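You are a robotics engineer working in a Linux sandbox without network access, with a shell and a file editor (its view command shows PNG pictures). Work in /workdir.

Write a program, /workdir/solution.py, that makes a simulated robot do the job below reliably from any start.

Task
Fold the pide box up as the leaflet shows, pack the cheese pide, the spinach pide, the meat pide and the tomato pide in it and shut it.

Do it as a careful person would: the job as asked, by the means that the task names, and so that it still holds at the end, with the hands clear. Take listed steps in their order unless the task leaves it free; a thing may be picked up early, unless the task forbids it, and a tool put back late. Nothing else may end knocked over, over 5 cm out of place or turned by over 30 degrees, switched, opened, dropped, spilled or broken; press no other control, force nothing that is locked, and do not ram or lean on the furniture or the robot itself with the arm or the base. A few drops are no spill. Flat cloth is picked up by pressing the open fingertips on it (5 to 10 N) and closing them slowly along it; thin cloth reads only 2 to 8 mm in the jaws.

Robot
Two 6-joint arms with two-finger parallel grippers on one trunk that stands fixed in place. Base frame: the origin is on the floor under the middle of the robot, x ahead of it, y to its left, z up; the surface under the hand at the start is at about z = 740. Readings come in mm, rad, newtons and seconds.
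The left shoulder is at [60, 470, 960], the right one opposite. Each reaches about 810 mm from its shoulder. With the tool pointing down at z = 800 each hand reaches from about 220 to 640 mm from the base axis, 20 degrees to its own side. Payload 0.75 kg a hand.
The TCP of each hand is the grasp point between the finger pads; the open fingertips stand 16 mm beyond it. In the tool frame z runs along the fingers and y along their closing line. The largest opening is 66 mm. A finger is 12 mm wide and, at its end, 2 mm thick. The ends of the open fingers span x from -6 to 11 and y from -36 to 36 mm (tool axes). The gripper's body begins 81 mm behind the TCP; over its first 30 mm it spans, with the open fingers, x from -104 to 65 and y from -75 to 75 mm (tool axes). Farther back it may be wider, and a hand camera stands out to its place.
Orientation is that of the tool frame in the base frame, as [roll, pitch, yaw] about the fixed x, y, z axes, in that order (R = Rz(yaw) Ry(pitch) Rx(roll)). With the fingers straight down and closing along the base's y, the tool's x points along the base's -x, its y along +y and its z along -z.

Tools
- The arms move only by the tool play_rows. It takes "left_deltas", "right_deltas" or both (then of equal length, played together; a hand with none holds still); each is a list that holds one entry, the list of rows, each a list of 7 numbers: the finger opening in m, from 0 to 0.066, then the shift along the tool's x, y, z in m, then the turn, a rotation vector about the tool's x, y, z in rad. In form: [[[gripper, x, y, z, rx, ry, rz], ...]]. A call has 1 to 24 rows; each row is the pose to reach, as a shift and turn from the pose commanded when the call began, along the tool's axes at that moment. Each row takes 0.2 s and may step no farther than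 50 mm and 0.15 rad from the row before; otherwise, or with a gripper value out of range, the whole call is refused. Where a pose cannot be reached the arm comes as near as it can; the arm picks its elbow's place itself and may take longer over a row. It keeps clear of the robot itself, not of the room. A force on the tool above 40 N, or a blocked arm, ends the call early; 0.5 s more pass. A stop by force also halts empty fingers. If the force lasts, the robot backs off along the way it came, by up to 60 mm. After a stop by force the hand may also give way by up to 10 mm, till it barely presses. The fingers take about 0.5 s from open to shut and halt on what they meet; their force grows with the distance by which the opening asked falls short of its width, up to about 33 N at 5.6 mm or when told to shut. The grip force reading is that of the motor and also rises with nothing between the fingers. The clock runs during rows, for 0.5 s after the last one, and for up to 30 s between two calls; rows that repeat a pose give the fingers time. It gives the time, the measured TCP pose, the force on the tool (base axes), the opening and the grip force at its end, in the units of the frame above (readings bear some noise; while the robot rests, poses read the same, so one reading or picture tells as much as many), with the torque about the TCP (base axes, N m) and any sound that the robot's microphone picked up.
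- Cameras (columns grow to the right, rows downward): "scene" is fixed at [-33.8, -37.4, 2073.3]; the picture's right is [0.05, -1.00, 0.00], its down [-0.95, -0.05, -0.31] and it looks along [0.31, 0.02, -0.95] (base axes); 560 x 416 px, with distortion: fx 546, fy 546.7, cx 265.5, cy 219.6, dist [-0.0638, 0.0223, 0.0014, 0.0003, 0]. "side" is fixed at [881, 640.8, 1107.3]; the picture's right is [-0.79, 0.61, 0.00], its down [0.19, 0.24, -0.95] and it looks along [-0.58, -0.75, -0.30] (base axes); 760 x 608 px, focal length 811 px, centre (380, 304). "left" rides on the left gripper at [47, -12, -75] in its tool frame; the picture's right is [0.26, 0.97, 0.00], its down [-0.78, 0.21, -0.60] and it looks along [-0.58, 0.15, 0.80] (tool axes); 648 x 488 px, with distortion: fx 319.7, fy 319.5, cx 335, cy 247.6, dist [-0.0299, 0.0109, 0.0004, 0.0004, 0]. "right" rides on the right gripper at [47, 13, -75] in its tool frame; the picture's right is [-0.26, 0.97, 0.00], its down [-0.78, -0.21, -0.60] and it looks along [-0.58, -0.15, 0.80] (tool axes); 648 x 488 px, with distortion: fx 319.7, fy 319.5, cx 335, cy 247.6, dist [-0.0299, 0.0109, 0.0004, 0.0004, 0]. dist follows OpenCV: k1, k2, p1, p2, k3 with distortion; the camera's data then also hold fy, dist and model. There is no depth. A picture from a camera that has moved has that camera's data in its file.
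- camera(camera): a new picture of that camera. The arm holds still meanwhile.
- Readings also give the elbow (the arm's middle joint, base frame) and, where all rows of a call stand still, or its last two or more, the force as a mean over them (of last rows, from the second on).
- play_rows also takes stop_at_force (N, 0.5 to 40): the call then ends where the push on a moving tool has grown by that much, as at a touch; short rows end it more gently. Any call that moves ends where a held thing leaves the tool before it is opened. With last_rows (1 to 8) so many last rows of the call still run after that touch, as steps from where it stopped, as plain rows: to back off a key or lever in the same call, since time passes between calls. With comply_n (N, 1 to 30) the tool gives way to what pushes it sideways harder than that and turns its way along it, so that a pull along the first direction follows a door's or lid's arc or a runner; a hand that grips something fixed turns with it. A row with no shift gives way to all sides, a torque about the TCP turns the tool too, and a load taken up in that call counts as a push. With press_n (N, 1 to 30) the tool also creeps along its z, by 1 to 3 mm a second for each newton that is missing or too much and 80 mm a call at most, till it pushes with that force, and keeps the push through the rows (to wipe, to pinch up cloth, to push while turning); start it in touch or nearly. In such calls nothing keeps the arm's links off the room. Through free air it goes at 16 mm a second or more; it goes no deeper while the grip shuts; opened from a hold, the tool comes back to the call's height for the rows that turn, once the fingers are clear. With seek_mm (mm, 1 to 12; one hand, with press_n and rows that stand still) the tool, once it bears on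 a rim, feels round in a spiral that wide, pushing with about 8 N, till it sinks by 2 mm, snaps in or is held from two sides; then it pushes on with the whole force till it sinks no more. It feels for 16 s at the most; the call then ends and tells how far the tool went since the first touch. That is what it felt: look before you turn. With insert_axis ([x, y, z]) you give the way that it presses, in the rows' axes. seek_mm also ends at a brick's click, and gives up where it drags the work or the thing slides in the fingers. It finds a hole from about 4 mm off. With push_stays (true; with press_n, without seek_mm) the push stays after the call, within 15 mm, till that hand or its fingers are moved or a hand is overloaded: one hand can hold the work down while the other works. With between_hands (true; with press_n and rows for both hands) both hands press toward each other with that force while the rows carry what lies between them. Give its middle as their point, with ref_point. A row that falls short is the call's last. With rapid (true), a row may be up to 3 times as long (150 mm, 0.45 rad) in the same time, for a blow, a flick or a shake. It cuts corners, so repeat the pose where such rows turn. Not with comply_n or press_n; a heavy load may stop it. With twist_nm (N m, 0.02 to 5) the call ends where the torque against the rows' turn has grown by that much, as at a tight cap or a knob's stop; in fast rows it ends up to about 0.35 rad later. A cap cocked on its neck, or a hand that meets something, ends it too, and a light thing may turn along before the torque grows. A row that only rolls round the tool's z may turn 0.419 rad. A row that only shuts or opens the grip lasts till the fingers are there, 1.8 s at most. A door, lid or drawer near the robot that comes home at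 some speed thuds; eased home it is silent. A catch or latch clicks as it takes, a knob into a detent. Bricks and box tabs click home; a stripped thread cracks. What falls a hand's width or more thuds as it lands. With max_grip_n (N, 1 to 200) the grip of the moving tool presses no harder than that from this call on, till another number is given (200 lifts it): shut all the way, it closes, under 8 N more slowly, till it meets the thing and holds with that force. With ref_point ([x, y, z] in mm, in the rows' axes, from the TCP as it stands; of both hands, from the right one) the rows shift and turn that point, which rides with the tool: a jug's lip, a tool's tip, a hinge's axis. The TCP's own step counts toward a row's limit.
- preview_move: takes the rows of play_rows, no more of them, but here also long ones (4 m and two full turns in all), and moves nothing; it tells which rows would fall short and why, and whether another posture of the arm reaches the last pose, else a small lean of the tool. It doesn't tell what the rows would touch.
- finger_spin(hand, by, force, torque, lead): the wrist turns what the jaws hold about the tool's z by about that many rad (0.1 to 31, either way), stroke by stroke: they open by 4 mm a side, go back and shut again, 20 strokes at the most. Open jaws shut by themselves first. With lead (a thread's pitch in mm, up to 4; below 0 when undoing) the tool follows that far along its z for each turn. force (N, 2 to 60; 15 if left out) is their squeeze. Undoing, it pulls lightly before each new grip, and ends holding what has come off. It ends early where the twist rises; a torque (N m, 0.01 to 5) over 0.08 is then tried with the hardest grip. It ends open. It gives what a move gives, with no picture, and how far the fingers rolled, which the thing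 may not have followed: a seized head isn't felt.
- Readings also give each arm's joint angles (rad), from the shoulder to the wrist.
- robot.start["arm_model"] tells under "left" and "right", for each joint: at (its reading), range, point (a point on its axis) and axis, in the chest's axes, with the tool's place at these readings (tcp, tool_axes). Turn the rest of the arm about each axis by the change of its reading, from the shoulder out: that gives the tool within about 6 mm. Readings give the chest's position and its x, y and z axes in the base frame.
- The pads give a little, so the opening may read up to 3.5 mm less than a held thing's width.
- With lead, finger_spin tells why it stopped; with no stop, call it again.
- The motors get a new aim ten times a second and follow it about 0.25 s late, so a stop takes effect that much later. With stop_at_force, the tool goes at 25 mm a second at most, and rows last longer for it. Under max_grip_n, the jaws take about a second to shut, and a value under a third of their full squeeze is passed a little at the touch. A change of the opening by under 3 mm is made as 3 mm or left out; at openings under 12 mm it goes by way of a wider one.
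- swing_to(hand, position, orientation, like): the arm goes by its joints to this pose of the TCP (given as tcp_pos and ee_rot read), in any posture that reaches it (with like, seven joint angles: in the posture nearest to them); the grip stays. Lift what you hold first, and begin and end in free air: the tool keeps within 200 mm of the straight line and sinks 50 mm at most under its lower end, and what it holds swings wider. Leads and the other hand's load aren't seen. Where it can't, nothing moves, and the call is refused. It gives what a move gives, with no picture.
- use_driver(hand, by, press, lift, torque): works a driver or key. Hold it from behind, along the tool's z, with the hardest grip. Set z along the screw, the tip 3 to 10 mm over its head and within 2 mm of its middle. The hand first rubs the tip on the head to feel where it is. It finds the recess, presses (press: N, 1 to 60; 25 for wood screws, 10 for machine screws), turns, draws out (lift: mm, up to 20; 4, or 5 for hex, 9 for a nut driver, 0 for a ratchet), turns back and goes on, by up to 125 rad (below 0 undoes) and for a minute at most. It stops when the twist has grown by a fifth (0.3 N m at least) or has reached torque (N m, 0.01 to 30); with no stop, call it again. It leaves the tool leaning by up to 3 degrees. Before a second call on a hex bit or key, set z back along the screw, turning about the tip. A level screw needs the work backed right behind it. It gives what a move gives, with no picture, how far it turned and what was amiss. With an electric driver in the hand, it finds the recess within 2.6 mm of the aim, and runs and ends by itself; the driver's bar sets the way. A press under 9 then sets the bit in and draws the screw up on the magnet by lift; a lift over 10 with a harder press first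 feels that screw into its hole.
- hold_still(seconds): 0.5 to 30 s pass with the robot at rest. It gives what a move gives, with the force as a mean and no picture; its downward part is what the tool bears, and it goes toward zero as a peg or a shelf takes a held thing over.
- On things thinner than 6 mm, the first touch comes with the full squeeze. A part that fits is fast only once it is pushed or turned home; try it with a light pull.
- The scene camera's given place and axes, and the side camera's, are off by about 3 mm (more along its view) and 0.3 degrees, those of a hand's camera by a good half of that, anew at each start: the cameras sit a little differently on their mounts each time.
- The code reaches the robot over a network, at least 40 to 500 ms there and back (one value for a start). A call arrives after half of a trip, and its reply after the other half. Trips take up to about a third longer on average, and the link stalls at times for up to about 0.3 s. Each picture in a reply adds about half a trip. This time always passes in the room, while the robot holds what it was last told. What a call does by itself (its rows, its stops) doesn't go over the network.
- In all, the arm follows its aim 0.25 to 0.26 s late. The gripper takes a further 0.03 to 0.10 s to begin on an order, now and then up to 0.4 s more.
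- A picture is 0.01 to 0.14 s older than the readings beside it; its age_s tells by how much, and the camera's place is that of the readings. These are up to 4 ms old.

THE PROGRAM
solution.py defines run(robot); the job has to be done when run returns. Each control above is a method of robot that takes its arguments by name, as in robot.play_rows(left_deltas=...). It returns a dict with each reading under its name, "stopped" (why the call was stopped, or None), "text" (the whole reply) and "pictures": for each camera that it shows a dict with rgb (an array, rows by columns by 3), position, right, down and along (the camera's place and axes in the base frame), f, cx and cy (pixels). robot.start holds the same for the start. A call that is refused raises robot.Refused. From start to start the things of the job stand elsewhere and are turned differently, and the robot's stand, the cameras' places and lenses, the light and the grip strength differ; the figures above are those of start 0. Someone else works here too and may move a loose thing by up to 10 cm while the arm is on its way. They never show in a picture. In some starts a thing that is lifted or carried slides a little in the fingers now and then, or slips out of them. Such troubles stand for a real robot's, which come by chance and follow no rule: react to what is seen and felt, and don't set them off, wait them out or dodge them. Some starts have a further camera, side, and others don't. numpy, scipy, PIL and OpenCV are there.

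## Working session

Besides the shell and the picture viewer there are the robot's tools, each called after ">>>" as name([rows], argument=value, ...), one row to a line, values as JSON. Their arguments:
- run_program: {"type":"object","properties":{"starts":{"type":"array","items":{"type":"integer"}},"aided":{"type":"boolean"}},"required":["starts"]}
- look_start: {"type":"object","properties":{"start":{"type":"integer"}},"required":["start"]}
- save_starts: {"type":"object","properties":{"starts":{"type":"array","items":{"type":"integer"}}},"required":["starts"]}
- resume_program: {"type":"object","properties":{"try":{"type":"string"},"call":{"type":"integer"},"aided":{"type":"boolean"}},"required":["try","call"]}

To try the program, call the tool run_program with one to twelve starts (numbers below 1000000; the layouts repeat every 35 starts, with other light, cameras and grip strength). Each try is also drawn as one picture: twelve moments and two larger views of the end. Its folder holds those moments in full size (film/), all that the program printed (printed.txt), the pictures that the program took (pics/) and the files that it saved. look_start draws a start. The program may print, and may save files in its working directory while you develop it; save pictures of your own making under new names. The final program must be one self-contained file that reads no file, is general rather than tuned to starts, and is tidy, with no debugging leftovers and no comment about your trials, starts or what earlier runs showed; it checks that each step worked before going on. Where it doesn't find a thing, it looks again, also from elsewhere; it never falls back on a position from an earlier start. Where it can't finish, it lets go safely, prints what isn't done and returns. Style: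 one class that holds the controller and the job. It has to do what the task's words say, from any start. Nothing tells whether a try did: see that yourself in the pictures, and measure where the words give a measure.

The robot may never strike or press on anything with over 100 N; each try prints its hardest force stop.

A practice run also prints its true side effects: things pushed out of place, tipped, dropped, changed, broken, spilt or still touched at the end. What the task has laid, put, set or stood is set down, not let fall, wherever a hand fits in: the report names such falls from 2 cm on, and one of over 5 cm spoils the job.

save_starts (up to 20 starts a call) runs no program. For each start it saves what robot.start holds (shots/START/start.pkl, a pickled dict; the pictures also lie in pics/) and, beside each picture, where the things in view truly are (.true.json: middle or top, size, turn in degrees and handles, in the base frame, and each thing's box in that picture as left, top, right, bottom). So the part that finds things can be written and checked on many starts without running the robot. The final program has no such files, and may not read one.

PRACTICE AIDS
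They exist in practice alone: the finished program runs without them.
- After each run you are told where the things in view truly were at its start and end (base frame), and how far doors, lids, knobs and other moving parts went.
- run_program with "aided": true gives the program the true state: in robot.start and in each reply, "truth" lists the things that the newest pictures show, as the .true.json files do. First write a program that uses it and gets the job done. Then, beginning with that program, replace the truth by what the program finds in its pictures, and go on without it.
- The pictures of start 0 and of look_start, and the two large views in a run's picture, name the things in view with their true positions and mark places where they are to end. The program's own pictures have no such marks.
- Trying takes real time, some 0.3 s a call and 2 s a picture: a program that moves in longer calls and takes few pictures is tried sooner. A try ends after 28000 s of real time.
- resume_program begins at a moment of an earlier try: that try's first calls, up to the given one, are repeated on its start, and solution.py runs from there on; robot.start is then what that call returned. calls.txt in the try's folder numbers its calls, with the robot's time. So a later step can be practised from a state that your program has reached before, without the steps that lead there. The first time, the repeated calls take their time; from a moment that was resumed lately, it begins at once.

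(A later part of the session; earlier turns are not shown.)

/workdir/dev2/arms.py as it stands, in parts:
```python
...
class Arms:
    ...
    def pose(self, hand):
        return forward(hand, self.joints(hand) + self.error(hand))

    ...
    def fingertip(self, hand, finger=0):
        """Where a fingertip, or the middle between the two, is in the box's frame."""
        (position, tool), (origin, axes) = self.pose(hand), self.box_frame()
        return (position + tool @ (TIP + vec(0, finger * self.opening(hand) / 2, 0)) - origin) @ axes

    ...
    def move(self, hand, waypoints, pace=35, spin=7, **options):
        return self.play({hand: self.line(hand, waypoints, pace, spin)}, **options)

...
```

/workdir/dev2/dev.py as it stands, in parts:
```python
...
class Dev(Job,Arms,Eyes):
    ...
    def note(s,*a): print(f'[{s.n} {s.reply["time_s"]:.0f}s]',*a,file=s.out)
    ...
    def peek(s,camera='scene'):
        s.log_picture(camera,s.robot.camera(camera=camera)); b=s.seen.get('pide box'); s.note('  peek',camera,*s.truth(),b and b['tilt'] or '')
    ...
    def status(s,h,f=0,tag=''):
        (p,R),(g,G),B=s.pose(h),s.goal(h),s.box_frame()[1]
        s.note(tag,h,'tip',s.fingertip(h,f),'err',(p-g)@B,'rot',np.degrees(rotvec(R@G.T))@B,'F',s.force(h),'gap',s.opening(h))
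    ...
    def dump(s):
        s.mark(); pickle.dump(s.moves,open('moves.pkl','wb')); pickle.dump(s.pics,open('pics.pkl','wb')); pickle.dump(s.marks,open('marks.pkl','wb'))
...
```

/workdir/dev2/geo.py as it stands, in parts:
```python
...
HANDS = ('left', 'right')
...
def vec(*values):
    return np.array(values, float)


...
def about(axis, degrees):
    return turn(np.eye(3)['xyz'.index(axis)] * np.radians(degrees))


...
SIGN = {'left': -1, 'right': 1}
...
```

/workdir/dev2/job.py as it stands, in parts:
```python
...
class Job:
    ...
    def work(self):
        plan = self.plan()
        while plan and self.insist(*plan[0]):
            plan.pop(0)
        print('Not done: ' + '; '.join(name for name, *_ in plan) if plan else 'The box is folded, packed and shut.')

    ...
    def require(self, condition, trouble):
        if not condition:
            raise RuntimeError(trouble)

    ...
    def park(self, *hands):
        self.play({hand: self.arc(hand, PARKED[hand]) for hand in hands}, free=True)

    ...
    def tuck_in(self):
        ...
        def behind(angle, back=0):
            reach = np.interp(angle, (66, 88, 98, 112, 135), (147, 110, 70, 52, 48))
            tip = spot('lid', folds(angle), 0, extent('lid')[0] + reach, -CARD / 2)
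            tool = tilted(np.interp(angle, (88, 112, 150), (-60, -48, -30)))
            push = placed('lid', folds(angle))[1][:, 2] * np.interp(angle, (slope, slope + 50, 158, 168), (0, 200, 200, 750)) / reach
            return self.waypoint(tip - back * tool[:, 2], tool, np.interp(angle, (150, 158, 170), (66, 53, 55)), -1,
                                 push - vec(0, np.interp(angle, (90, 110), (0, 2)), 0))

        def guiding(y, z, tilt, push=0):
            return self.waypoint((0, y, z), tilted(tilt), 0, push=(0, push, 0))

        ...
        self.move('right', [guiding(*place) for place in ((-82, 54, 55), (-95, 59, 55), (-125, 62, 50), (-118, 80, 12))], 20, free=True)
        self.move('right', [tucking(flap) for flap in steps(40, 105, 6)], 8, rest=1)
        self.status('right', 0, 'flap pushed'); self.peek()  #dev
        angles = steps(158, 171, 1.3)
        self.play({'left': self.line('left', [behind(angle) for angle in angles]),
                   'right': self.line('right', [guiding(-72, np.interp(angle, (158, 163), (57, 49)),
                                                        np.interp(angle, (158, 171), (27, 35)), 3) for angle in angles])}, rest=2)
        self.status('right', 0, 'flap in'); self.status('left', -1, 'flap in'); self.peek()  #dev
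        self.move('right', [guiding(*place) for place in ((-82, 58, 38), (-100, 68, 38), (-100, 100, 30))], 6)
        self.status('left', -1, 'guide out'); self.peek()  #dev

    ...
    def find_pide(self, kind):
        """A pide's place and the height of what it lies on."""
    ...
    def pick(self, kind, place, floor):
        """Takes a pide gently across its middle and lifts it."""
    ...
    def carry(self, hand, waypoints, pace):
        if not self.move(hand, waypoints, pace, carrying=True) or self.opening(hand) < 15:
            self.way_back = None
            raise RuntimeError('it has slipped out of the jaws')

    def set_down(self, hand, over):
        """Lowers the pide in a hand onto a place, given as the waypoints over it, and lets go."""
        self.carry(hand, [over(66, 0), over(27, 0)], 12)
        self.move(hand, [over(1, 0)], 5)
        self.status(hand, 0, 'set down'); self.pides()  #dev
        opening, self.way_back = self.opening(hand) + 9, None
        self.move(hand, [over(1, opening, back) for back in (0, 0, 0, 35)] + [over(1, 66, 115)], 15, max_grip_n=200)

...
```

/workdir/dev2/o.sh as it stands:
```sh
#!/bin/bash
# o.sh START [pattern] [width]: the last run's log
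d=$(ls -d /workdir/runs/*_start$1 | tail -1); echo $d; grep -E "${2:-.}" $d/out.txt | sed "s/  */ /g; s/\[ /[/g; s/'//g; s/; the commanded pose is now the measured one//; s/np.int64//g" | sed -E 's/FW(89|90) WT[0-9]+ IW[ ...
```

```bash
cd /workdir/dev2; ./o.sh 3 . 200 | tail -32
```

```text
/workdir/runs/070_start3
[380 661s] swept [3. -3. 0.]
[382 667s] swept [3. -3. 0.]
[384 672s] on wall right tip [-2.7 -83.7 50.4] err [-2.5 -1.6 -1.5] rot [-0.2 0.2 0.6] F [-4.5 -5.4 15.2] gap 0.0
[388 684s] lid down left tip [1.5 49.6 82.7] err [1.4 -0.9 2.6] rot [-0. -0.3 0.3] F [0.1 2.2 2.8] gap 66.0
[389 684s] peek scene [347. -13.1 1.1] FW91 WT80 IW100 BW90 LID49 FLAP56 nbe90 fbe90 
[390 686s] lid down left tip [1. 45.1 65.6] err [1. 1.4 -2.9] rot [0.4 -0.5 0.1] F [-1.4 5. 2.1] gap 52.8
[391 686s] peek scene [347.1 -13.1 1.3] BW90 LID69 FLAP56 nbe90 fbe90 
[391 686s] MARK lid down 391
[393 692s] flap pushed right tip [0.3 -71.4 59. ] err [0.4 0.5 1.8] rot [-0. 0.2 -0.1] F [1.4 -2.4 0.7] gap 0.0
[394 692s] peek scene [347.4 -14. 1.1] BW87 LID76 FLAP106 nbe89 fbe89 
[395 695s] flap in right tip [1.2 -74.1 48.3] err [1.2 -2. -0.7] rot [-0.1 -0.1 0.2] F [-0.6 -5.8 -1.6] gap 0.0
[395 695s] flap in left tip [0. 42.1 54.7] err [-0. 1.4 -3.1] rot [0.5 -0.4 0.1] F [1.1 0.8 13.4] gap 54.1
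[396 695s] peek scene [347. -13.2 1.2] BW87 LID87 FLAP104 nbe89 fbe89 
[397 699s] guide out left tip [-1.4 43.7 48.4] err [-1.4 2.8 -9.2] rot [1. 0. -0.] F [1.5 -0.5 8.7] gap 53.8
[398 699s] peek scene [345.6 -11.3 1. ] BW88 LID95 FLAP85 nbe90 fbe90 fw92 
[402 715s] pressed right tip [-2. -82.6 50.4] err [-2. -1.8 -1.6] rot [-0.3 0.1 0.1] F [-0.4 0.4 28.3] gap 19.5
[403 715s] peek scene [345.6 -11.3 1. ] BW88 LID95 FLAP85 nbe89 fbe89 
[405 720s] lost command left [17.3 -1.4 -2.9 -5.5 5.5 16.4]
[406 720s] judge [(525), (-253), (496)]
[406 720s] see scene ok 521/8 box [338.8 -12.6 0.8] err [-13.7 38.5 16.6] FW88 WT86 IW90 BW84 LID90 FLAP90 nfe88 nbe80 nw87 fbe83 fw90 | true LID95 FLAP85 nw91
[406 720s] MARK shut the lid 406
[406 720s] MARK end 406
```

>>> resume_program(try="068_start1", call=443, aided=true)

```text
start 1: the program ran to its end; ended at 1017 s after 96 calls; force stops 1, the hardest at 40 N; side effects: none; picture: runs/071_start1/film.png
truly, at the start (base frame, mm): pide box middle [287.0, 98.0, 741.0], turned 13.0 degrees; cheese pide middle [512.0, 235.0, 763.0], turned -86.0 degrees; pide box inside top [287.0, 100.0, 743.0], turned 13.0 degrees; spinach pide middle [515.0, 81.0, 762.0], turned -91.0 degrees; meat pide middle [517.0, -73.0, 762.0], turned -87.0 degrees; tomato pide middle [519.0, -227.0, 763.0], turned -92.0 degrees; pide box right back ear middle [395.0, 236.0, 741.0], turned to 0.0 degrees (shut 90.0, open 0.0); pide box right lid wing middle [361.0, 340.0, 741.0], turned to 0.0 degrees (shut 90.0, open 0.0); pide box back wall middle [263.0, 206.0, 741.0], turned to -0.0 degrees (shut 90.0, open 0.0); pide box right side middle [420.0, 128.0, 741.0], turned to 0.0 degrees (shut 90.0, open 0.0); pide box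 lid middle [239.0, 309.0, 741.0], turned to 0.0 degrees (shut 90.0, open 0.0); pide box inner wall middle [324.0, -63.0, 741.0], turned to -0.0 degrees (shut 90.0, open 0.0); pide box wall top middle [318.0, -37.0, 741.0], turned to -0.0 degrees (shut 90.0, open 0.0); pide box front wall middle [312.0, -10.0, 741.0], turned to -0.0 degrees (shut 90.0, open 0.0); pide box left front ear middle [180.0, -42.0, 741.0], turned to -0.0 degrees (shut 90.0, open 0.0); pide box lid flap middle [216.0, 407.0, 741.0], turned to 0.0 degrees (shut 90.0, open 0.0)
truly, at the end (base frame, mm): pide box middle [338.0, -37.0, 741.0], turned -5.0 degrees; cheese pide middle [412.0, -46.0, 754.0], turned -101.0 degrees; pide box inside top [338.0, -36.0, 743.0], turned -5.0 degrees; spinach pide middle [258.0, -29.0, 753.0], turned -94.0 degrees; meat pide middle [371.0, -35.0, 753.0], turned -97.0 degrees; tomato pide middle [316.0, -32.0, 754.0], turned -95.0 degrees; pide box wall top middle [331.0, -121.0, 790.0], turned to 80.6 degrees (shut 90.0, open 0.0); pide box front wall middle [331.0, -124.0, 766.0], turned to 89.5 degrees (shut 90.0, open 0.0); pide box left front ear middle [249.0, -113.0, 766.0], turned to 89.6 degrees (shut 90.0, open 0.0); pide box inner wall middle [331.0, -117.0, 767.0], turned to 98.4 degrees (shut 90.0, open 0.0); pide box right front ear middle [414.0, -127.0, 766.0], turned to 89.6 degrees (shut 90.0, open 0.0); pide box lid flap middle [344.0, 36.0, 942.0], turned to -79.9 degrees (shut 90.0, open 0.0); pide box lid middle [345.0, 48.0, 856.0], turned to 58.8 degrees (shut 90.0, open 0.0); pide box left lid wing middle [235.0, 39.0, 852.0], turned to 84.1 degrees (shut 90.0, open 0.0); pide box left side middle [227.0, -28.0, 766.0], turned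 to 88.9 degrees (shut 90.0, open 0.0); mosaic lamp shade middle [370.0, 800.0, 799.0], turned -90.0 degrees
truly, parts that move: pide box right back ear turns from 90 (shut) to 0 (open) degrees: 0 at the start, -21 to 152.3 on the way, 86.3 at the end; pide box right lid wing turns from 90 (shut) to 0 (open) degrees: 0 at the start, 0 to 172 on the way, 83.9 at the end; pide box back wall turns from 90 (shut) to 0 (open) degrees: -0 at the start, -0.8 to 90.5 on the way, 52.6 at the end; pide box right side turns from 90 (shut) to 0 (open) degrees: 0 at the start, -0.1 to 143.6 on the way, 88.9 at the end; pide box lid turns from 90 (shut) to 0 (open) degrees: 0 at the start, -0.4 to 95.2 on the way, 58.8 at the end; pide box inner wall turns from 90 (shut) to 0 (open) degrees: -0 at the start, -0 to 123.8 on the way, 98.4 at the end; pide box wall top turns from 90 (shut) to 0 (open) degrees: -0 at the start, -0.3 to 81.3 on the way, 80.6 at the end; pide box front wall turns from 90 (shut) to 0 (open) degrees: -0 at the start, -0.3 to 90.7 on the way, 89.5 at the end
Could not shut the lid: it has sprung open
Could not shut the lid: stopped in row 15 (left hand): the force on the tool passed its limit at 40 N (the readings are from after the stop); the commanded pose is now the measured one
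Could not shut the lid: a wing has caught on a wall
Could not shut the lid: a wing has caught on a wall
Not done: shut the lid
```

```bash
cd /workdir/dev2; ./o.sh 1 . 200 | head -48
```

```text
/workdir/runs/071_start1
[445 832s] swept [0. 0. 0.]
[447 838s] swept [0. 0. 0.]
[449 843s] on wall right tip [-0.8 -83.8 50.7] err [-0.8 -1.8 -1.3] rot [-0.1 -0.2 0.2] F [-4. -6. 16.1] gap 0.0
[453 855s] lid down left tip [-2. 46. 86.4] err [-2.1 -4.7 5.5] rot [-1.1 0.2 0. ] F [-1.8 2.3 3.2] gap 66.0
[454 855s] peek scene [323.9 -35.5 -3.3] FW91 WT78 IW101 BW90 LID50 FLAP55 nbe90 fbe90 
[455 857s] lid down left tip [-2.3 40.9 71.7] err [-2.2 -2.3 2.5] rot [-0.5 0.3 -0.2] F [-3.6 8.6 5.2] gap 53.8
[456 857s] peek scene [324. -35.5 -3.4] FW91 WT78 IW101 BW90 LID66 FLAP55 nbe90 fbe90 
[456 857s] MARK lid down 456
[458 864s] flap pushed right tip [1.4 -69.8 59.3] err [1.3 2. 2.1] rot [0.2 -0.3 -0.1] F [0.5 -2.5 1.7] gap 0.0
[459 864s] peek scene [324. -38.1 -3.4] BW90 LID66 FLAP107 nbe90 fbe90 
[460 867s] flap in right tip [1.7 -71.5 49.9] err [1.7 0.5 0.9] rot [0.1 -0.2 0.1] F [1. -3.1 -2.2] gap 0.0
[460 867s] flap in left tip [-2.2 37. 68.1] err [-2. -3.4 9.1] rot [-1.1 0. -0.3] F [0. 3.6 17.5] gap 54.9
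[461 867s] peek scene [324.1 -39.1 -3.4] BW90 LID70 FLAP106 nbe90 fbe90 
[462 871s] guide out left tip [-1.6 37.4 67.1] err [-1.5 -3. 8.1] rot [-1.1 0.1 -0.2] F [-2.3 9.4 21.6] gap 54.9
[463 871s] peek scene [324.2 -39.2 -3.2] BW90 LID72 FLAP15 nbe90 fbe90 
[467 887s] pressed right tip [1.4 -82.1 52. ] err [1.3 -1.3 -0.1] rot [-0.1 -0.4 -0.2] F [1.2 -2.5 21.2] gap 19.5
[468 887s] peek scene [324.6 -34.8 -2.4] BW88 LID95 FLAP-138 nbe90 fbe90 
[471 892s] judge [(-551), (-576), (-549)]
[471 892s] see scene BAD 203/376 box [328.2 -28.9 -3.1] err [0.5 -22.5 -0. ] BW79 LID90 FLAP90 nfe87 nbe83 nw84 fbe83 fw90 | true BW52 LID58 FLAP-81 nw91
[471 892s] SETBACK shut the lid it has sprung open
[476 898s] lost command left [12.2 -8.9 10.6 -6.6 -2.2 15.4]
[477 898s] swept [6. 30. 0.]
[477 898s] see scene ok 391/12 box [329.7 -5.7 -3. ] err [2.1 0.7 0.1] BW53 LID63 FLAP90 nfe87 nbe83 nw90 ffe88 fbe83 fw90 | true BW52 LID58 FLAP-81 nw91
[478 898s] judge [(391), (-143), (479), (370), (20)]
[478 898s] see scene ok 493/7 box [329.8 -7. -3.3] err [2.2 -0.7 -0.2] BW50 LID45 FLAP90 nfe87 nbe82 nw90 ffe88 fbe83 fw90 | true BW52 LID58 FLAP-81 nw91
[478 898s] judge [(522), (-95), (-49), (392), (408)]
[478 898s] see scene ok 516/7 box [329.8 -6.7 -3.2] err [2.2 -0.3 -0.2] BW50 LID44 FLAP90 nfe87 nbe82 nw89 ffe88 fbe83 fw90 | true BW52 LID58 FLAP-81 nw91
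[478 898s] MARK setback 478 478
[480 902s] swept [0. 0. 0.]
[482 908s] swept [0. 0. 0.]
[484 913s] on wall right tip [-0. -81.3 51.1] err [-0. 0.7 -0.9] rot [-0. -0.2 0.3] F [-1.6 -2.9 13.1] gap 0.0
[485 916s] lost command left [-4.7 2.8 -14.1 21.7 -1.5 -20.1]
[486 918s] lost command left [-8.4 2.4 10.6 -28. -3.5 19.2]
[487 922s] !! stopped in row 15 (left hand): the force on the tool passed its limit at 40 N (the readings are from after the stop) []
[488 922s] SETBACK shut the lid stopped in row 15 (left hand): the force on the tool passed its limit at 40 N (the readings are from after the stop)
[494 931s] swept [6. -24. -3.]
[494 931s] see scene ok 478/5 box [336.8 -28.9 -6.7] err [5.6 31. 6.1] BW51 LID43 FLAP90 nfe86 nbe82 nw89 ffe87 fbe83 fw90 | true LID59 FLAP-81 nw87
[495 931s] judge [(493), (-60), (-46), (469), (-14)]
[495 931s] see scene ok 483/5 box [336.8 -29.3 -6.5] err [5.6 30.5 6.3] BW51 LID42 FLAP90 nfe86 nbe82 nw89 ffe87 fbe83 fw90 | true LID59 FLAP-81 nw87
[495 931s] judge [(521), (-21), (395), (387), (359)]
[495 931s] see scene ok 511/5 box [336.8 -29.2 -6.4] err [5.6 30.6 6.3] BW51 LID42 FLAP90 nfe86 nbe82 nw89 ffe87 fbe83 fw90 | true LID59 FLAP-81 nw87
[495 931s] MARK setback 495 495
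[497 936s] swept [0. 0. 0.]
[499 942s] swept [0. 0. 0.]
[501 947s] on wall right tip [-1. -83. 51.] err [-0.9 -1. -0.9] rot [-0.3 0.1 0.3] F [-1.9 -0.6 12.6] gap 0.0
[504 956s] lid down left tip [13.8 56.4 96.2] err [12.9 5.5 15.6] rot [-1.2 -1.1 1.5] F [-3.3 18.2 21.3] gap 65.3
[505 956s] peek scene [341.6 -47.3 -10.6] FW91 WT81 IW98 BW64 LID62 nbe110 fbe111 fw85 
```

```bash
cd /workdir/dev2; python - <<'EOF'
s=open('job.py').read()
def rep(a,b):
    global s
    assert s.count(a)==1,(s.count(a),a)
    s=s.replace(a,b)
rep("np.interp(angle, (150, 158, 170), (66, 53, 55))","np.interp(angle, (150, 158, 162), (66, 59, 62))")
rep("""        self.move('right', [guiding(*place) for place in ((-82, 58, 38), (-100, 68, 38), (-100, 100, 30))], 6)
""","""        entered = self.fingertip('left', -1)[2] < 62
        self.move('left', [(*self.pose('left'), self.asked['left'], self.load['left'] / 3)])
        self.move('right', [guiding(*place) for place in ((-82, 57, 38), (-95, 61, 38), (-125, 64, 38), (-125, 100, 25))], 8)
        self.require(entered, 'the flap has not gone in')
""")
open('job.py','w').write(s)
EOF
```

```text
(no output)
```

>>> resume_program(try="068_start1", call=443, aided=true)

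```text
start 1: the program ran to its end; ended at 893 s after 29 calls; force stops 0; side effects: none; picture: runs/072_start1/film.png
truly, at the start (base frame, mm): pide box middle [287.0, 98.0, 741.0], turned 13.0 degrees; cheese pide middle [512.0, 235.0, 763.0], turned -86.0 degrees; pide box inside top [287.0, 100.0, 743.0], turned 13.0 degrees; spinach pide middle [515.0, 81.0, 762.0], turned -91.0 degrees; meat pide middle [517.0, -73.0, 762.0], turned -87.0 degrees; tomato pide middle [519.0, -227.0, 763.0], turned -92.0 degrees; pide box right back ear middle [395.0, 236.0, 741.0], turned to 0.0 degrees (shut 90.0, open 0.0); pide box right lid wing middle [361.0, 340.0, 741.0], turned to 0.0 degrees (shut 90.0, open 0.0); pide box back wall middle [263.0, 206.0, 741.0], turned to -0.0 degrees (shut 90.0, open 0.0); pide box right side middle [420.0, 128.0, 741.0], turned to 0.0 degrees (shut 90.0, open 0.0); pide box lid middle [239.0, 309.0, 741.0], turned to 0.0 degrees (shut 90.0, open 0.0); pide box inner wall middle [324.0, -63.0, 741.0], turned to -0.0 degrees (shut 90.0, open 0.0); pide box wall top middle [318.0, -37.0, 741.0], turned to -0.0 degrees (shut 90.0, open 0.0); pide box front wall middle [312.0, -10.0, 741.0], turned to -0.0 degrees (shut 90.0, open 0.0); pide box left front ear middle [180.0, -42.0, 741.0], turned to -0.0 degrees (shut 90.0, open 0.0); pide box lid flap middle [216.0, 407.0, 741.0], turned to 0.0 degrees (shut 90.0, open 0.0)
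truly, at the end (base frame, mm): pide box middle [322.0, -36.0, 741.0], turned -3.0 degrees; cheese pide middle [396.0, -39.0, 754.0], turned -100.0 degrees; pide box inside top [322.0, -34.0, 743.0], turned -3.0 degrees; spinach pide middle [243.0, -27.0, 753.0], turned -93.0 degrees; meat pide middle [355.0, -30.0, 753.0], turned -95.0 degrees; tomato pide middle [301.0, -29.0, 754.0], turned -93.0 degrees; pide box wall top middle [317.0, -119.0, 790.0], turned to 78.2 degrees (shut 90.0, open 0.0); pide box front wall middle [317.0, -122.0, 766.0], turned to 89.5 degrees (shut 90.0, open 0.0); pide box inner wall middle [318.0, -115.0, 767.0], turned to 100.8 degrees (shut 90.0, open 0.0); pide box lid flap middle [318.0, -111.0, 773.0], turned to 87.9 degrees (shut 90.0, open 0.0); pide box lid middle [322.0, -28.0, 791.0], turned to 91.6 degrees (shut 90.0, open 0.0); pide box left lid wing middle [216.0, -26.0, 773.0], turned to 91.9 degrees (shut 90.0, open 0.0); pide box left side middle [210.0, -29.0, 766.0], turned to 89.1 degrees (shut 90.0, open 0.0); mosaic lamp shade middle [370.0, 800.0, 799.0], turned -90.0 degrees
truly, parts that move: pide box right back ear turns from 90 (shut) to 0 (open) degrees: 0 at the start, 0 to 90 on the way, 89.4 at the end; pide box right lid wing turns from 90 (shut) to 0 (open) degrees: 0 at the start, 0 to 91.6 on the way, 91.2 at the end; pide box back wall turns from 90 (shut) to 0 (open) degrees: -0 at the start, -0 to 90.5 on the way, 87.3 at the end; pide box right side turns from 90 (shut) to 0 (open) degrees: 0 at the start, 0 to 89.1 on the way, 89.1 at the end; pide box lid turns from 90 (shut) to 0 (open) degrees: 0 at the start, 0 to 91.6 on the way, 91.6 at the end; pide box inner wall turns from 90 (shut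) to 0 (open) degrees: -0 at the start, -0 to 100.8 on the way, 100.8 at the end; pide box wall top turns from 90 (shut) to 0 (open) degrees: -0 at the start, -0 to 78.2 on the way, 78.2 at the end; pide box front wall turns from 90 (shut) to 0 (open) degrees: -0 at the start, -0 to 90.6 on the way, 89.5 at the end
The box is folded, packed and shut.
```

```bash
cd /workdir/dev2; ./o.sh 1 . 200 | head -28
```

```text
/workdir/runs/072_start1
[445 832s] swept [0. 0. 0.]
[447 838s] swept [0. 0. 0.]
[449 843s] on wall right tip [1.1 -82.5 51.3] err [1. -0.5 -0.6] rot [0.1 -0.8 0.1] F [-1.9 -3.6 15. ] gap 0.0
[453 855s] lid down left tip [-1.4 46.4 86. ] err [-1.5 -4.3 5.2] rot [-1. 0.6 0.1] F [-1.3 1.7 2.7] gap 66.0
[454 855s] peek scene [323.3 -36.6 -3.2] FW91 WT78 IW101 BW90 LID49 FLAP55 nbe90 nw92 fbe90 fw92 
[455 857s] lid down left tip [-1.8 39.8 71.8] err [-1.8 -3.8 2.6] rot [-0.7 0.5 0.1] F [0.5 0.6 1.4] gap 59.0
[456 857s] peek scene [323.2 -36.2 -3.2] FW91 WT78 IW101 BW90 LID66 FLAP55 nbe90 nw92 fbe90 fw92 
[456 857s] MARK lid down 456
[458 864s] flap pushed right tip [1.1 -70.5 58. ] err [1.1 1.4 0.9] rot [-0.1 0.1 -0. ] F [0.7 -0.7 -0.5] gap 0.0
[459 864s] peek scene [323.3 -36.4 -3.1] BW90 LID67 FLAP106 nbe90 nw92 fbe90 fw92 
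[460 867s] flap in right tip [1.1 -71.1 48.2] err [1.1 0.9 -0.8] rot [0. -0.1 0.1] F [-0.4 -4.6 -1.2] gap 0.0
[460 867s] flap in left tip [-2.9 38.5 58. ] err [-3.1 -1.7 -0.7] rot [-0.2 0.5 0.3] F [4. -1.1 9.7] gap 62.4
[461 867s] peek scene [323.1 -36.5 -3.4] BW87 LID86 FLAP108 nbe89 nw92 fbe89 fw92 
[463 872s] guide out left tip [-4.2 38.5 57. ] err [-1.7 -0. -1.2] rot [-0.4 0.9 0.7] F [5. -2.2 3.2] gap 62.1
[464 872s] peek scene [322.2 -36.1 -3.2] BW87 LID87 FLAP90 nbe89 nw92 fbe89 fw92 
[467 879s] lost command left [1.9 -16. 10.2 -17.1 9.2 12.8]
[468 887s] pressed right tip [-0.5 -82. 51.9] err [-0.5 -1. -0.1] rot [-0.3 -0. -0.2] F [-0.1 -0.8 29.4] gap 19.8
[469 887s] peek scene [321.9 -35.8 -3.2] BW87 LID92 FLAP88 nbe89 fbe90 fw91 
[471 893s] lost command left [-22.8 5.4 6.4 -2.9 -14.9 -20.8]
[472 893s] judge [(505), (-259), (479)]
[472 893s] see scene ok 495/5 box [324.6 -34.2 -3.5] err [2.6 46. 17.5] BW86 LID87 FLAP90 nfe87 nbe82 nw88 fbe83 fw90 | true LID92 FLAP88 nw92
[472 893s] MARK shut the lid 472
[472 893s] MARK end 472
```

```bash
cd /workdir/dev2; sed -i "s/self.fingertip('left', -1)\[2\] < 62/self.fingertip('left', -1)[2] < 63.5/" job.py; cat > ../solution.py <<'EOF'
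import sys; sys.path.insert(0,'/workdir/dev2')
from dev import *
class T(Dev):
    def trial(s,kind):
        s.park(*HANDS)
        place,floor=s.find_pide(kind)
        hand,tool,tip,tilt=s.pick(kind,place,floor)
        hand,over=s.way_back
        p,R,o,l=over(66,0)
        s.carry(hand,[(p+vec(-150,0,10),about('x',-SIGN[hand]*(tilt-20))@R,0,l)],25)
        s.status(hand,0,'carried'); s.peek(hand); s.note(s.seen.get(kind+' pide'))
        s.carry(hand,[over(66,0)],25)
        s.set_down(hand,over)
    def plan(s):
        return [('find',s.find_blank),('cal',s.calibrate)]+[(f'try {k}',s.trial,k) for k in ('spinach','meat')*2]
def run(robot):
    a=T(robot)
    try: a.work()
    finally: a.dump()
EOF
```

```text
(no output)
```

>>> run_program(starts=[29,2,21,6], aided=true)

```text
start 29: the program ran to its end; ended at 157 s after 100 calls; force stops 0; side effects: none; picture: runs/073_start29/film.png
truly, at the start (base frame, mm): pide box middle [402.0, -2.0, 741.0], turned 18.0 degrees; cheese pide middle [594.0, 255.0, 763.0], turned -82.0 degrees; pide box inside top [401.0, 0.0, 743.0], turned 18.0 degrees; spinach pide middle [608.0, 102.0, 762.0], turned -87.0 degrees; meat pide middle [621.0, -52.0, 762.0], turned -83.0 degrees; tomato pide middle [635.0, -205.0, 763.0], turned -88.0 degrees; pide box inner wall middle [452.0, -159.0, 741.0], turned to -0.0 degrees (shut 90.0, open 0.0); pide box wall top middle [444.0, -134.0, 741.0], turned to -0.0 degrees (shut 90.0, open 0.0); pide box front wall middle [435.0, -108.0, 741.0], turned to -0.0 degrees (shut 90.0, open 0.0); pide box left front ear middle [307.0, -150.0, 741.0], turned to -0.0 degrees (shut 90.0, open 0.0); pide box right front ear middle [565.0, -68.0, 741.0], turned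 to -0.0 degrees (shut 90.0, open 0.0); pide box left side middle [273.0, -43.0, 741.0], turned to 0.0 degrees (shut 90.0, open 0.0); pide box lid middle [336.0, 204.0, 741.0], turned to 0.0 degrees (shut 90.0, open 0.0); pide box back wall middle [368.0, 104.0, 741.0], turned to -0.0 degrees (shut 90.0, open 0.0); pide box left lid wing middle [216.0, 169.0, 741.0], turned to 0.0 degrees (shut 90.0, open 0.0); pide box left back ear middle [239.0, 62.0, 741.0], turned to 0.0 degrees (shut 90.0, open 0.0)
truly, at the end (base frame, mm): pide box middle [402.0, -2.0, 741.0], turned 18.0 degrees; cheese pide middle [594.0, 255.0, 763.0], turned -82.0 degrees; pide box inside top [401.0, 0.0, 743.0], turned 18.0 degrees; spinach pide middle [606.0, 104.0, 762.0], turned -86.0 degrees; meat pide middle [618.0, -49.0, 762.0], turned -98.0 degrees; tomato pide middle [635.0, -205.0, 763.0], turned -88.0 degrees; pide box right front ear middle [565.0, -68.0, 741.0], turned to -0.0 degrees (shut 90.0, open 0.0); pide box inner wall middle [452.0, -159.0, 741.0], turned to -0.0 degrees (shut 90.0, open 0.0); pide box wall top middle [444.0, -134.0, 741.0], turned to -0.0 degrees (shut 90.0, open 0.0); pide box front wall middle [435.0, -108.0, 741.0], turned to -0.0 degrees (shut 90.0, open 0.0); pide board middle [614.0, 25.0, 746.0], turned -85.0 degrees; pide box right side middle [531.0, 39.0, 741.0], turned to 0.0 degrees (shut 90.0, open 0.0); leaflet middle [786.0, 31.0, 873.0], turned -90.0 degrees; pide box left front ear middle [307.0, -150.0, 741.0], turned to -0.0 degrees (shut 90.0, open 0.0); pide box right back ear middle [497.0, 144.0, 741.0], turned to 0.0 degrees (shut 90.0, open 0.0); pide box lid flap middle [306.0, 300.0, 741.0], turned to 0.0 degrees (shut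 90.0, open 0.0)
truly, parts that move: pide box inner wall turns from 90 (shut) to 0 (open) degrees: -0 at the start, -0 to -0 on the way, -0 at the end; pide box wall top turns from 90 (shut) to 0 (open) degrees: -0 at the start, -0 to -0 on the way, -0 at the end; pide box front wall turns from 90 (shut) to 0 (open) degrees: -0 at the start, -0 to -0 on the way, -0 at the end; pide box left front ear turns from 90 (shut) to 0 (open) degrees: -0 at the start, -0 to -0 on the way, -0 at the end; pide box right front ear turns from 90 (shut) to 0 (open) degrees: -0 at the start, -0 to -0 on the way, -0 at the end; pide box left side turns from 90 (shut) to 0 (open) degrees: 0 at the start, 0 to 0 on the way, 0 at the end; pide box lid turns from 90 (shut) to 0 (open) degrees: 0 at the start, 0 to 0 on the way, 0 at the end; pide box back wall turns from 90 (shut) to 0 (open) degrees: -0 at the start, -0 to -0 on the way, -0 at the end
The box is folded, packed and shut.

start 2: the program ran to its end; ended at 142 s after 95 calls; force stops 0; side effects: none; picture: runs/073_start2/film.png
truly, at the start (base frame, mm): pide box middle [367.0, -123.0, 741.0], turned 7.0 degrees; cheese pide middle [640.0, 230.0, 763.0], turned -88.0 degrees; pide box inside top [367.0, -121.0, 743.0], turned 7.0 degrees; spinach pide middle [637.0, 76.0, 762.0], turned -93.0 degrees; meat pide middle [634.0, -78.0, 762.0], turned -89.0 degrees; tomato pide middle [632.0, -232.0, 763.0], turned -94.0 degrees; pide box lid middle [341.0, 92.0, 741.0], turned to 0.0 degrees (shut 90.0, open 0.0); pide box lid flap middle [329.0, 192.0, 741.0], turned to 0.0 degrees (shut 90.0, open 0.0); pide box left lid wing middle [216.0, 80.0, 741.0], turned to 0.0 degrees (shut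 90.0, open 0.0); pide box right lid wing middle [465.0, 110.0, 741.0], turned to 0.0 degrees (shut 90.0, open 0.0); pide box back wall middle [354.0, -13.0, 741.0], turned to -0.0 degrees (shut 90.0, open 0.0); pide box left back ear middle [219.0, -30.0, 741.0], turned to 0.0 degrees (shut 90.0, open 0.0); pide box right back ear middle [488.0, 3.0, 741.0], turned to 0.0 degrees (shut 90.0, open 0.0); pide box left side middle [233.0, -139.0, 741.0], turned to 0.0 degrees (shut 90.0, open 0.0); pide box front wall middle [381.0, -233.0, 741.0], turned to -0.0 degrees (shut 90.0, open 0.0); pide box left front ear middle [246.0, -251.0, 741.0], turned to -0.0 degrees (shut 90.0, open 0.0)
truly, at the end (base frame, mm): pide box middle [367.0, -123.0, 741.0], turned 7.0 degrees; cheese pide middle [640.0, 230.0, 763.0], turned -88.0 degrees; pide box inside top [367.0, -121.0, 743.0], turned 7.0 degrees; spinach pide middle [637.0, 73.0, 762.0], turned -75.0 degrees; meat pide middle [628.0, -74.0, 762.0], turned -100.0 degrees; tomato pide middle [632.0, -232.0, 763.0], turned -94.0 degrees; pide box right side middle [502.0, -106.0, 741.0], turned to 0.0 degrees (shut 90.0, open 0.0); pide box right front ear middle [515.0, -218.0, 741.0], turned to -0.0 degrees (shut 90.0, open 0.0); pide board middle [636.0, -1.0, 746.0], turned -91.0 degrees; leaflet middle [784.0, -50.0, 873.0], turned -90.0 degrees; pide box right back ear middle [488.0, 3.0, 741.0], turned to 0.0 degrees (shut 90.0, open 0.0); pide box front wall middle [381.0, -233.0, 741.0], turned to -0.0 degrees (shut 90.0, open 0.0); pide box wall top middle [384.0, -260.0, 741.0], turned to -0.0 degrees (shut 90.0, open 0.0); pide box inner wall middle [387.0, -287.0, 741.0], turned to -0.0 degrees (shut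 90.0, open 0.0); pide box back wall middle [354.0, -13.0, 741.0], turned to -0.0 degrees (shut 90.0, open 0.0); pide box right lid wing middle [465.0, 110.0, 741.0], turned to 0.0 degrees (shut 90.0, open 0.0)
truly, parts that move: pide box lid turns from 90 (shut) to 0 (open) degrees: 0 at the start, 0 to 0 on the way, 0 at the end; pide box lid flap turns from 90 (shut) to 0 (open) degrees: 0 at the start, 0 to 0 on the way, 0 at the end; pide box left lid wing turns from 90 (shut) to 0 (open) degrees: 0 at the start, 0 to 0 on the way, 0 at the end; pide box right lid wing turns from 90 (shut) to 0 (open) degrees: 0 at the start, 0 to 0 on the way, 0 at the end; pide box back wall turns from 90 (shut) to 0 (open) degrees: -0 at the start, -0 to -0 on the way, -0 at the end; pide box left back ear turns from 90 (shut) to 0 (open) degrees: 0 at the start, 0 to 0 on the way, 0 at the end; pide box right back ear turns from 90 (shut) to 0 (open) degrees: 0 at the start, 0 to 0 on the way, 0 at the end; pide box left side turns from 90 (shut) to 0 (open) degrees: 0 at the start, 0 to 0 on the way, 0 at the end
The box is folded, packed and shut.

start 21: the program ran to its end; ended at 148 s after 100 calls; force stops 0; side effects: pide broken; picture: runs/073_start21/film.png
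truly, at the start (base frame, mm): pide box middle [359.0, -170.0, 741.0], turned 3.0 degrees; cheese pide middle [610.0, 103.0, 763.0], turned -84.0 degrees; pide box inside top [359.0, -168.0, 743.0], turned 3.0 degrees; spinach pide middle [617.0, -51.0, 762.0], turned -89.0 degrees; meat pide middle [623.0, -205.0, 762.0], turned -85.0 degrees; tomato pide middle [630.0, -359.0, 763.0], turned -90.0 degrees; pide box wall top middle [366.0, -308.0, 741.0], turned to -0.0 degrees (shut 90.0, open 0.0); pide box front wall middle [365.0, -280.0, 741.0], turned to -0.0 degrees (shut 90.0, open 0.0); pide box inner wall middle [368.0, -334.0, 741.0], turned to -0.0 degrees (shut 90.0, open 0.0); pide box left front ear middle [229.0, -289.0, 741.0], turned to -0.0 degrees (shut 90.0, open 0.0); pide box right front ear middle [500.0, -275.0, 741.0], turned to -0.0 degrees (shut 90.0, open 0.0); pide box left side middle [224.0, -176.0, 741.0], turned to 0.0 degrees (shut 90.0, open 0.0); pide box right side middle [495.0, -163.0, 741.0], turned to 0.0 degrees (shut 90.0, open 0.0); pide box lid middle [348.0, 46.0, 741.0], turned to 0.0 degrees (shut 90.0, open 0.0); pide box left lid wing middle [223.0, 43.0, 741.0], turned to 0.0 degrees (shut 90.0, open 0.0); pide box back wall middle [354.0, -59.0, 741.0], turned to -0.0 degrees (shut 90.0, open 0.0)
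truly, at the end (base frame, mm): pide box middle [359.0, -170.0, 741.0], turned 3.0 degrees; cheese pide middle [610.0, 103.0, 763.0], turned -84.0 degrees; pide box inside top [359.0, -168.0, 743.0], turned 3.0 degrees; spinach pide middle [544.0, -94.0, 749.0], turned -59.0 degrees; meat pide middle [626.0, -208.0, 762.0], turned -87.0 degrees; tomato pide middle [630.0, -359.0, 763.0], turned -90.0 degrees; pide box right front ear middle [500.0, -275.0, 741.0], turned to -0.0 degrees (shut 90.0, open 0.0); pide board middle [620.0, -128.0, 746.0], turned -87.0 degrees; pide box right side middle [495.0, -163.0, 741.0], turned to 0.0 degrees (shut 90.0, open 0.0); leaflet middle [784.0, -100.0, 873.0], turned -90.0 degrees; pide box wall top middle [366.0, -308.0, 741.0], turned to -0.0 degrees (shut 90.0, open 0.0); pide box front wall middle [365.0, -280.0, 741.0], turned to -0.0 degrees (shut 90.0, open 0.0); pide box inner wall middle [368.0, -334.0, 741.0], turned to -0.0 degrees (shut 90.0, open 0.0); pide box right back ear middle [489.0, -53.0, 741.0], turned to 0.0 degrees (shut 90.0, open 0.0); mosaic lamp shade middle [470.0, 600.0, 799.0], turned -90.0 degrees; pide box back wall middle [354.0, -59.0, 741.0], turned to -0.0 degrees (shut 90.0, open 0.0)
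truly, parts that move: pide box wall top turns from 90 (shut) to 0 (open) degrees: -0 at the start, -0 to -0 on the way, -0 at the end; pide box front wall turns from 90 (shut) to 0 (open) degrees: -0 at the start, -0 to -0 on the way, -0 at the end; pide box inner wall turns from 90 (shut) to 0 (open) degrees: -0 at the start, -0 to -0 on the way, -0 at the end; pide box left front ear turns from 90 (shut) to 0 (open) degrees: -0 at the start, -0 to -0 on the way, -0 at the end; pide box right front ear turns from 90 (shut) to 0 (open) degrees: -0 at the start, -0 to -0 on the way, -0 at the end; pide box left side turns from 90 (shut) to 0 (open) degrees: 0 at the start, 0 to 0 on the way, 0 at the end; pide box right side turns from 90 (shut) to 0 (open) degrees: 0 at the start, 0 to 0 on the way, 0 at the end; pide box lid turns from 90 (shut) to 0 (open) degrees: 0 at the start, 0 to 0 on the way, 0 at the end
The box is folded, packed and shut.

start 6: the program ran to its end; ended at 158 s after 101 calls; force stops 0; side effects: none; picture: runs/073_start6/film.png
truly, at the start (base frame, mm): pide box middle [383.0, -133.0, 741.0], turned 22.0 degrees; cheese pide middle [588.0, 212.0, 763.0], turned -83.0 degrees; pide box inside top [383.0, -131.0, 743.0], turned 22.0 degrees; spinach pide middle [600.0, 58.0, 762.0], turned -88.0 degrees; meat pide middle [612.0, -96.0, 762.0], turned -84.0 degrees; tomato pide middle [624.0, -249.0, 763.0], turned -89.0 degrees; pide box wall top middle [436.0, -261.0, 741.0], turned to -0.0 degrees (shut 90.0, open 0.0); pide box inner wall middle [446.0, -286.0, 741.0], turned to -0.0 degrees (shut 90.0, open 0.0); pide box front wall middle [425.0, -235.0, 741.0], turned to -0.0 degrees (shut 90.0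, open 0.0); pide box right front ear middle [551.0, -185.0, 741.0], turned to -0.0 degrees (shut 90.0, open 0.0); pide box left front ear middle [301.0, -289.0, 741.0], turned to -0.0 degrees (shut 90.0, open 0.0); pide box lid middle [301.0, 67.0, 741.0], turned to -0.0 degrees (shut 90.0, open 0.0); pide box right lid wing middle [416.0, 118.0, 741.0], turned to 0.0 degrees (shut 90.0, open 0.0); pide box lid flap middle [262.0, 160.0, 741.0], turned to 0.0 degrees (shut 90.0, open 0.0); pide box right side middle [509.0, -81.0, 741.0], turned to 0.0 degrees (shut 90.0, open 0.0); pide box left side middle [258.0, -185.0, 741.0], turned to 0.0 degrees (shut 90.0, open 0.0)
truly, at the end (base frame, mm): pide box middle [383.0, -133.0, 741.0], turned 22.0 degrees; cheese pide middle [588.0, 212.0, 763.0], turned -83.0 degrees; pide box inside top [383.0, -131.0, 743.0], turned 22.0 degrees; spinach pide middle [598.0, 57.0, 762.0], turned -80.0 degrees; meat pide middle [607.0, -99.0, 762.0], turned -88.0 degrees; tomato pide middle [624.0, -249.0, 763.0], turned -89.0 degrees; pide box right front ear middle [551.0, -185.0, 741.0], turned to -0.0 degrees (shut 90.0, open 0.0); pide box right side middle [509.0, -81.0, 741.0], turned to 0.0 degrees (shut 90.0, open 0.0); pide board middle [606.0, -19.0, 746.0], turned -86.0 degrees; pide box front wall middle [425.0, -235.0, 741.0], turned to -0.0 degrees (shut 90.0, open 0.0); pide box wall top middle [436.0, -261.0, 741.0], turned to -0.0 degrees (shut 90.0, open 0.0); pide box inner wall middle [446.0, -286.0, 741.0], turned to -0.0 degrees (shut 90.0, open 0.0); leaflet middle [784.0, -50.0, 873.0], turned -90.0 degrees; pide box right back ear middle [466.0, 21.0, 741.0], turned to 0.0 degrees (shut 90.0, open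 0.0); pide box back wall middle [341.0, -31.0, 741.0], turned to -0.0 degrees (shut 90.0, open 0.0); pide box left front ear middle [301.0, -289.0, 741.0], turned to -0.0 degrees (shut 90.0, open 0.0)
truly, parts that move: pide box wall top turns from 90 (shut) to 0 (open) degrees: -0 at the start, -0 to -0 on the way, -0 at the end; pide box inner wall turns from 90 (shut) to 0 (open) degrees: -0 at the start, -0 to -0 on the way, -0 at the end; pide box front wall turns from 90 (shut) to 0 (open) degrees: -0 at the start, -0 to -0 on the way, -0 at the end; pide box right front ear turns from 90 (shut) to 0 (open) degrees: -0 at the start, -0 to -0 on the way, -0 at the end; pide box left front ear turns from 90 (shut) to 0 (open) degrees: -0 at the start, -0 to -0 on the way, -0 at the end; pide box lid turns from 90 (shut) to 0 (open) degrees: -0 at the start, -0 to -0 on the way, -0 at the end; pide box right lid wing turns from 90 (shut) to 0 (open) degrees: 0 at the start, 0 to 0 on the way, 0 at the end; pide box lid flap turns from 90 (shut) to 0 (open) degrees: 0 at the start, 0 to 0 on the way, 0 at the end
The box is folded, packed and shut.
```

```bash
cd /workdir/dev2; for s in 21 29 2 6; do ./o.sh $s "grip|has pide|lifted|carried|SETB|!!|name: " 900 | sed -E 's/rot \[[^]]*\] //; s/\{name: ([a-z]*).*centre: (\[[^]]*\]).*yaw: ([-0-9.]*).*tilt: ([-0-9.]*).*/ TRUE \1 \2 yaw \3 tilt \4/; s/([0-9]\.[0-9])[0-9]+/\1/g' | awk '/ grip /{g=$0;next} {if(g)print g; g=""; print}' | cut -c1-150; done | head -120
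```

```text
/workdir/runs/073_start21
[20 34s] grip right 35.4 15.7 10.2 75.2
[25 42s] has pide right tip [261.9 90.2 20.3] err [2.2 0.9 0.8] F [-2.3 -0.9 0.3] gap 31.1
[26 44s] lifted right tip [259.9 88.9 83.4] err [0.4 -0.3 -2.1] F [1.4 1.1 -1.3] gap 30.7
[28 46s] carried right tip [108.2 93.4 94.1] err [-1.4 -1. -0.8] F [2.1 1.4 -1.2] gap 30.2
[40 64s] grip right 35.1 3.6 2.3 73.3
[47 73s] has pide right tip [264.1 -58.5 18.9] err [0.6 -0.2 1.8] F [-6.9 -1.1 0.6] gap 34.9
[48 75s] lifted right tip [263.1 -56.8 82.2] err [-0.2 1.4 -0.9] F [-1.9 -0.4 -2.3] gap 34.9
[50 77s] carried right tip [114.5 -51.8 92. ] err [1. 1.2 -0.2] F [5.8 1.4 -1.1] gap 34.9
[62 95s] grip right 35.1 6.0 3.9 74.1
[69 104s] has pide right tip [262.7 97.7 19.7] err [1.5 0.5 2.1] F [2.1 1.8 2.9] gap 31.1
[70 106s] lifted right tip [260.7 97.5 82. ] err [-0.5 0.3 -1.6] F [-1.2 -0.6 -1.4] gap 30.2
[72 108s] carried right tip [112.5 100.3 92. ] err [1.3 -2.1 -1.1] F [1.7 2.9 -1.1] gap 30.2
[84 126s] grip right 35.1 3.6 2.3 74.9
[91 134s] has pide right tip [266.1 -60. 18.5] err [1.6 0.3 1.3] F [2.9 0.4 -0. ] gap 34.9
[92 136s] lifted right tip [264.8 -60.8 82.8] err [0.4 -0.5 -0.3] F [-0.2 -0.9 -1.3] gap 34.9
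[94 138s] carried right tip [117.2 -56.7 91.7] err [2.7 -1.5 -0.6] F [4.1 2.8 -0.8] gap 34.9
/workdir/runs/073_start29
[20 36s] grip left 35.0 2.4 1.5 72.5
[27 46s] has pide left tip [230.5 43. 20. ] err [2.2 -0.1 3.1] F [0.3 -0.9 0.4] gap 34.6
[28 48s] lifted left tip [228.2 43.5 86. ] err [0.1 0.3 3.1] F [0.4 0.2 -1.9] gap 34.6
[30 50s] carried left tip [87. 92.8 95.9] err [0.1 -1. 3.9] F [2.9 -4.3 -0.5] gap 34.6
[42 69s] grip right 35.7 24.2 13.2 72.9
[49 78s] has pide right tip [190.5 -124.2 18.7] err [2.2 -0.5 -1.7] F [-1.8 -0.4 2.2] gap 37.8
[50 80s] lifted right tip [188.1 -122.8 85.3] err [-0.1 0.8 -1.1] F [-2.7 -1. -1.1] gap 36.7
[52 83s] carried right tip [48.1 -78.9 99.1] err [3.7 1.9 3.3] F [2.6 2.3 -0.7] gap 36.7
[64 102s] grip left 35.0 2.4 1.5 74.8
[71 111s] has pide left tip [228. 40.7 23. ] err [0.9 -1.8 6.1] F [1.9 -1.6 0.1] gap 34.6
[72 113s] lifted left tip [227.4 43. 83.8] err [0.4 0.4 0.9] F [-1.4 2.4 -2.2] gap 34.6
[74 116s] carried left tip [87.6 93.9 92.5] err [1.9 0.6 0.5] F [2.7 -5.1 -1.7] gap 34.6
[86 134s] grip right 35.6 21.8 10.7 74.5
[91 142s] has pide right tip [189. -124. 20.] err [2.8 -0.1 0.2] F [-1.3 -0.5 1.9] gap 36.7
[92 144s] lifted right tip [187.2 -123.4 91.7] err [0.9 0.4 5.9] F [4.7 1.6 -0.2] gap 36.7
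[94 147s] carried right tip [42.3 -82.5 97. ] err [-0.1 -1.4 1.9] F [1.8 1.7 -0.9] gap 36.7
/workdir/runs/073_start2
[20 34s] grip left 35.5 17.0 11.0 75.1
[25 42s] has pide left tip [295.8 168.5 20.5] err [2.2 -0.3 0.7] F [0.1 -0.7 -0.7] gap 35.4
[26 44s] lifted left tip [295. 169.8 84.3] err [1.6 0.8 -1.5] F [0.6 -0.3 -0.8] gap 33.8
[28 46s] carried left tip [145.1 190.1 94.5] err [-0. -2.1 -0.6] F [0.7 -1.8 -0.3] gap 33.8
[40 63s] grip right 35.4 14.5 9.4 73.6
[46 71s] has pide right tip [271.1 8.4 18.7] err [2.4 0.6 -0.6] F [-0.4 -2.3 2.3] gap 35.8
[47 73s] lifted right tip [271. 7.3 84.1] err [2.4 -0.4 -1.1] F [-1. -0.4 -1.2] gap 35.8
[49 75s] carried right tip [122.6 24.8 95.5] err [3.2 2. 0.9] F [3.8 3. -0.9] gap 35.8
[61 93s] grip left 35.2 9.7 6.2 75.0
[66 100s] has pide left tip [292.1 168.3 18.7] err [0.6 -1.9 0.4] F [-2. 1.1 1. ] gap 35.3
[67 102s] lifted left tip [290.1 168.5 81.4] err [-1.4 -1.8 -2.9] F [-1.3 0.6 -2.5] gap 35.3
[69 105s] carried left tip [144.5 192.6 94. ] err [1.2 -1. 0.3] F [1.9 -2.2 -0.5] gap 35.3
[81 122s] grip right 35.3 10.9 7.0 75.5
[86 129s] has pide right tip [268.1 11.1 16.5] err [2.1 0.9 -2. ] F [5.7 2.8 1.3] gap 36.0
[87 131s] lifted right tip [267.2 9.9 87.3] err [1.3 -0.3 2.7] F [0.2 -1.5 -2.3] gap 36.0
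[89 133s] carried right tip [116.9 26. 95.2] err [0.2 0.9 1.3] F [2.5 2.2 -1.4] gap 36.0
/workdir/runs/073_start6
[20 36s] grip left 35.2 8.4 5.4 75.9
[27 46s] has pide left tip [275.5 100.7 17.8] err [0.5 -1.7 -0.2] F [1.8 -3.4 1.7] gap 35.8
[28 48s] lifted left tip [276.7 101. 85.5] err [1.6 -1.5 1.5] F [-1.7 2.5 -2.5] gap 35.8
[30 51s] carried left tip [136.8 159.5 94.7] err [-0.6 -2.8 1.4] F [2.8 -5.6 -0.9] gap 34.6
[42 70s] grip right 35.2 8.4 5.4 73.2
[48 78s] has pide right tip [221.4 -58. 18.3] err [2.6 1.1 0.2] F [-7. 0.7 1.4] gap 36.6
[49 81s] lifted right tip [218.5 -59.1 83.6] err [-0.1 0.1 -0.5] F [-2.1 0. -1.6] gap 36.6
[51 83s] carried right tip [80. -6.6 93.2] err [1.9 0.4 -0. ] F [4.7 1.2 -1.3] gap 36.6
[63 102s] grip left 35.1 4.8 3.1 75.2
[70 111s] has pide left tip [274.6 99.9 21.8] err [0.2 -0.5 4.4] F [0.5 0.3 2.2] gap 34.3
[71 114s] lifted left tip [272.7 103.1 83.1] err [-1.7 2.5 -0.3] F [-1.2 1.3 -2.1] gap 34.3
[73 116s] carried left tip [134.8 162.7 92.2] err [-1.9 2.3 -0.4] F [2.5 -6. -1.2] gap 34.3
[85 134s] grip right 35.2 7.2 4.7 72.7
[92 144s] has pide right tip [219.7 -63.2 20.1] err [3.6 0.2 2.2] F [-2.5 -0.7 2.5] gap 34.4
[93 146s] lifted right tip [217.1 -63.9 79.3] err [1.4 -0.4 -4.5] F [-2.2 -1.4 -1.3] gap 34.4
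[95 148s] carried right tip [76.7 -11. 89.3] err [1.5 0.3 -3.7] F [5. 1.6 -0.7] gap 34.4
```

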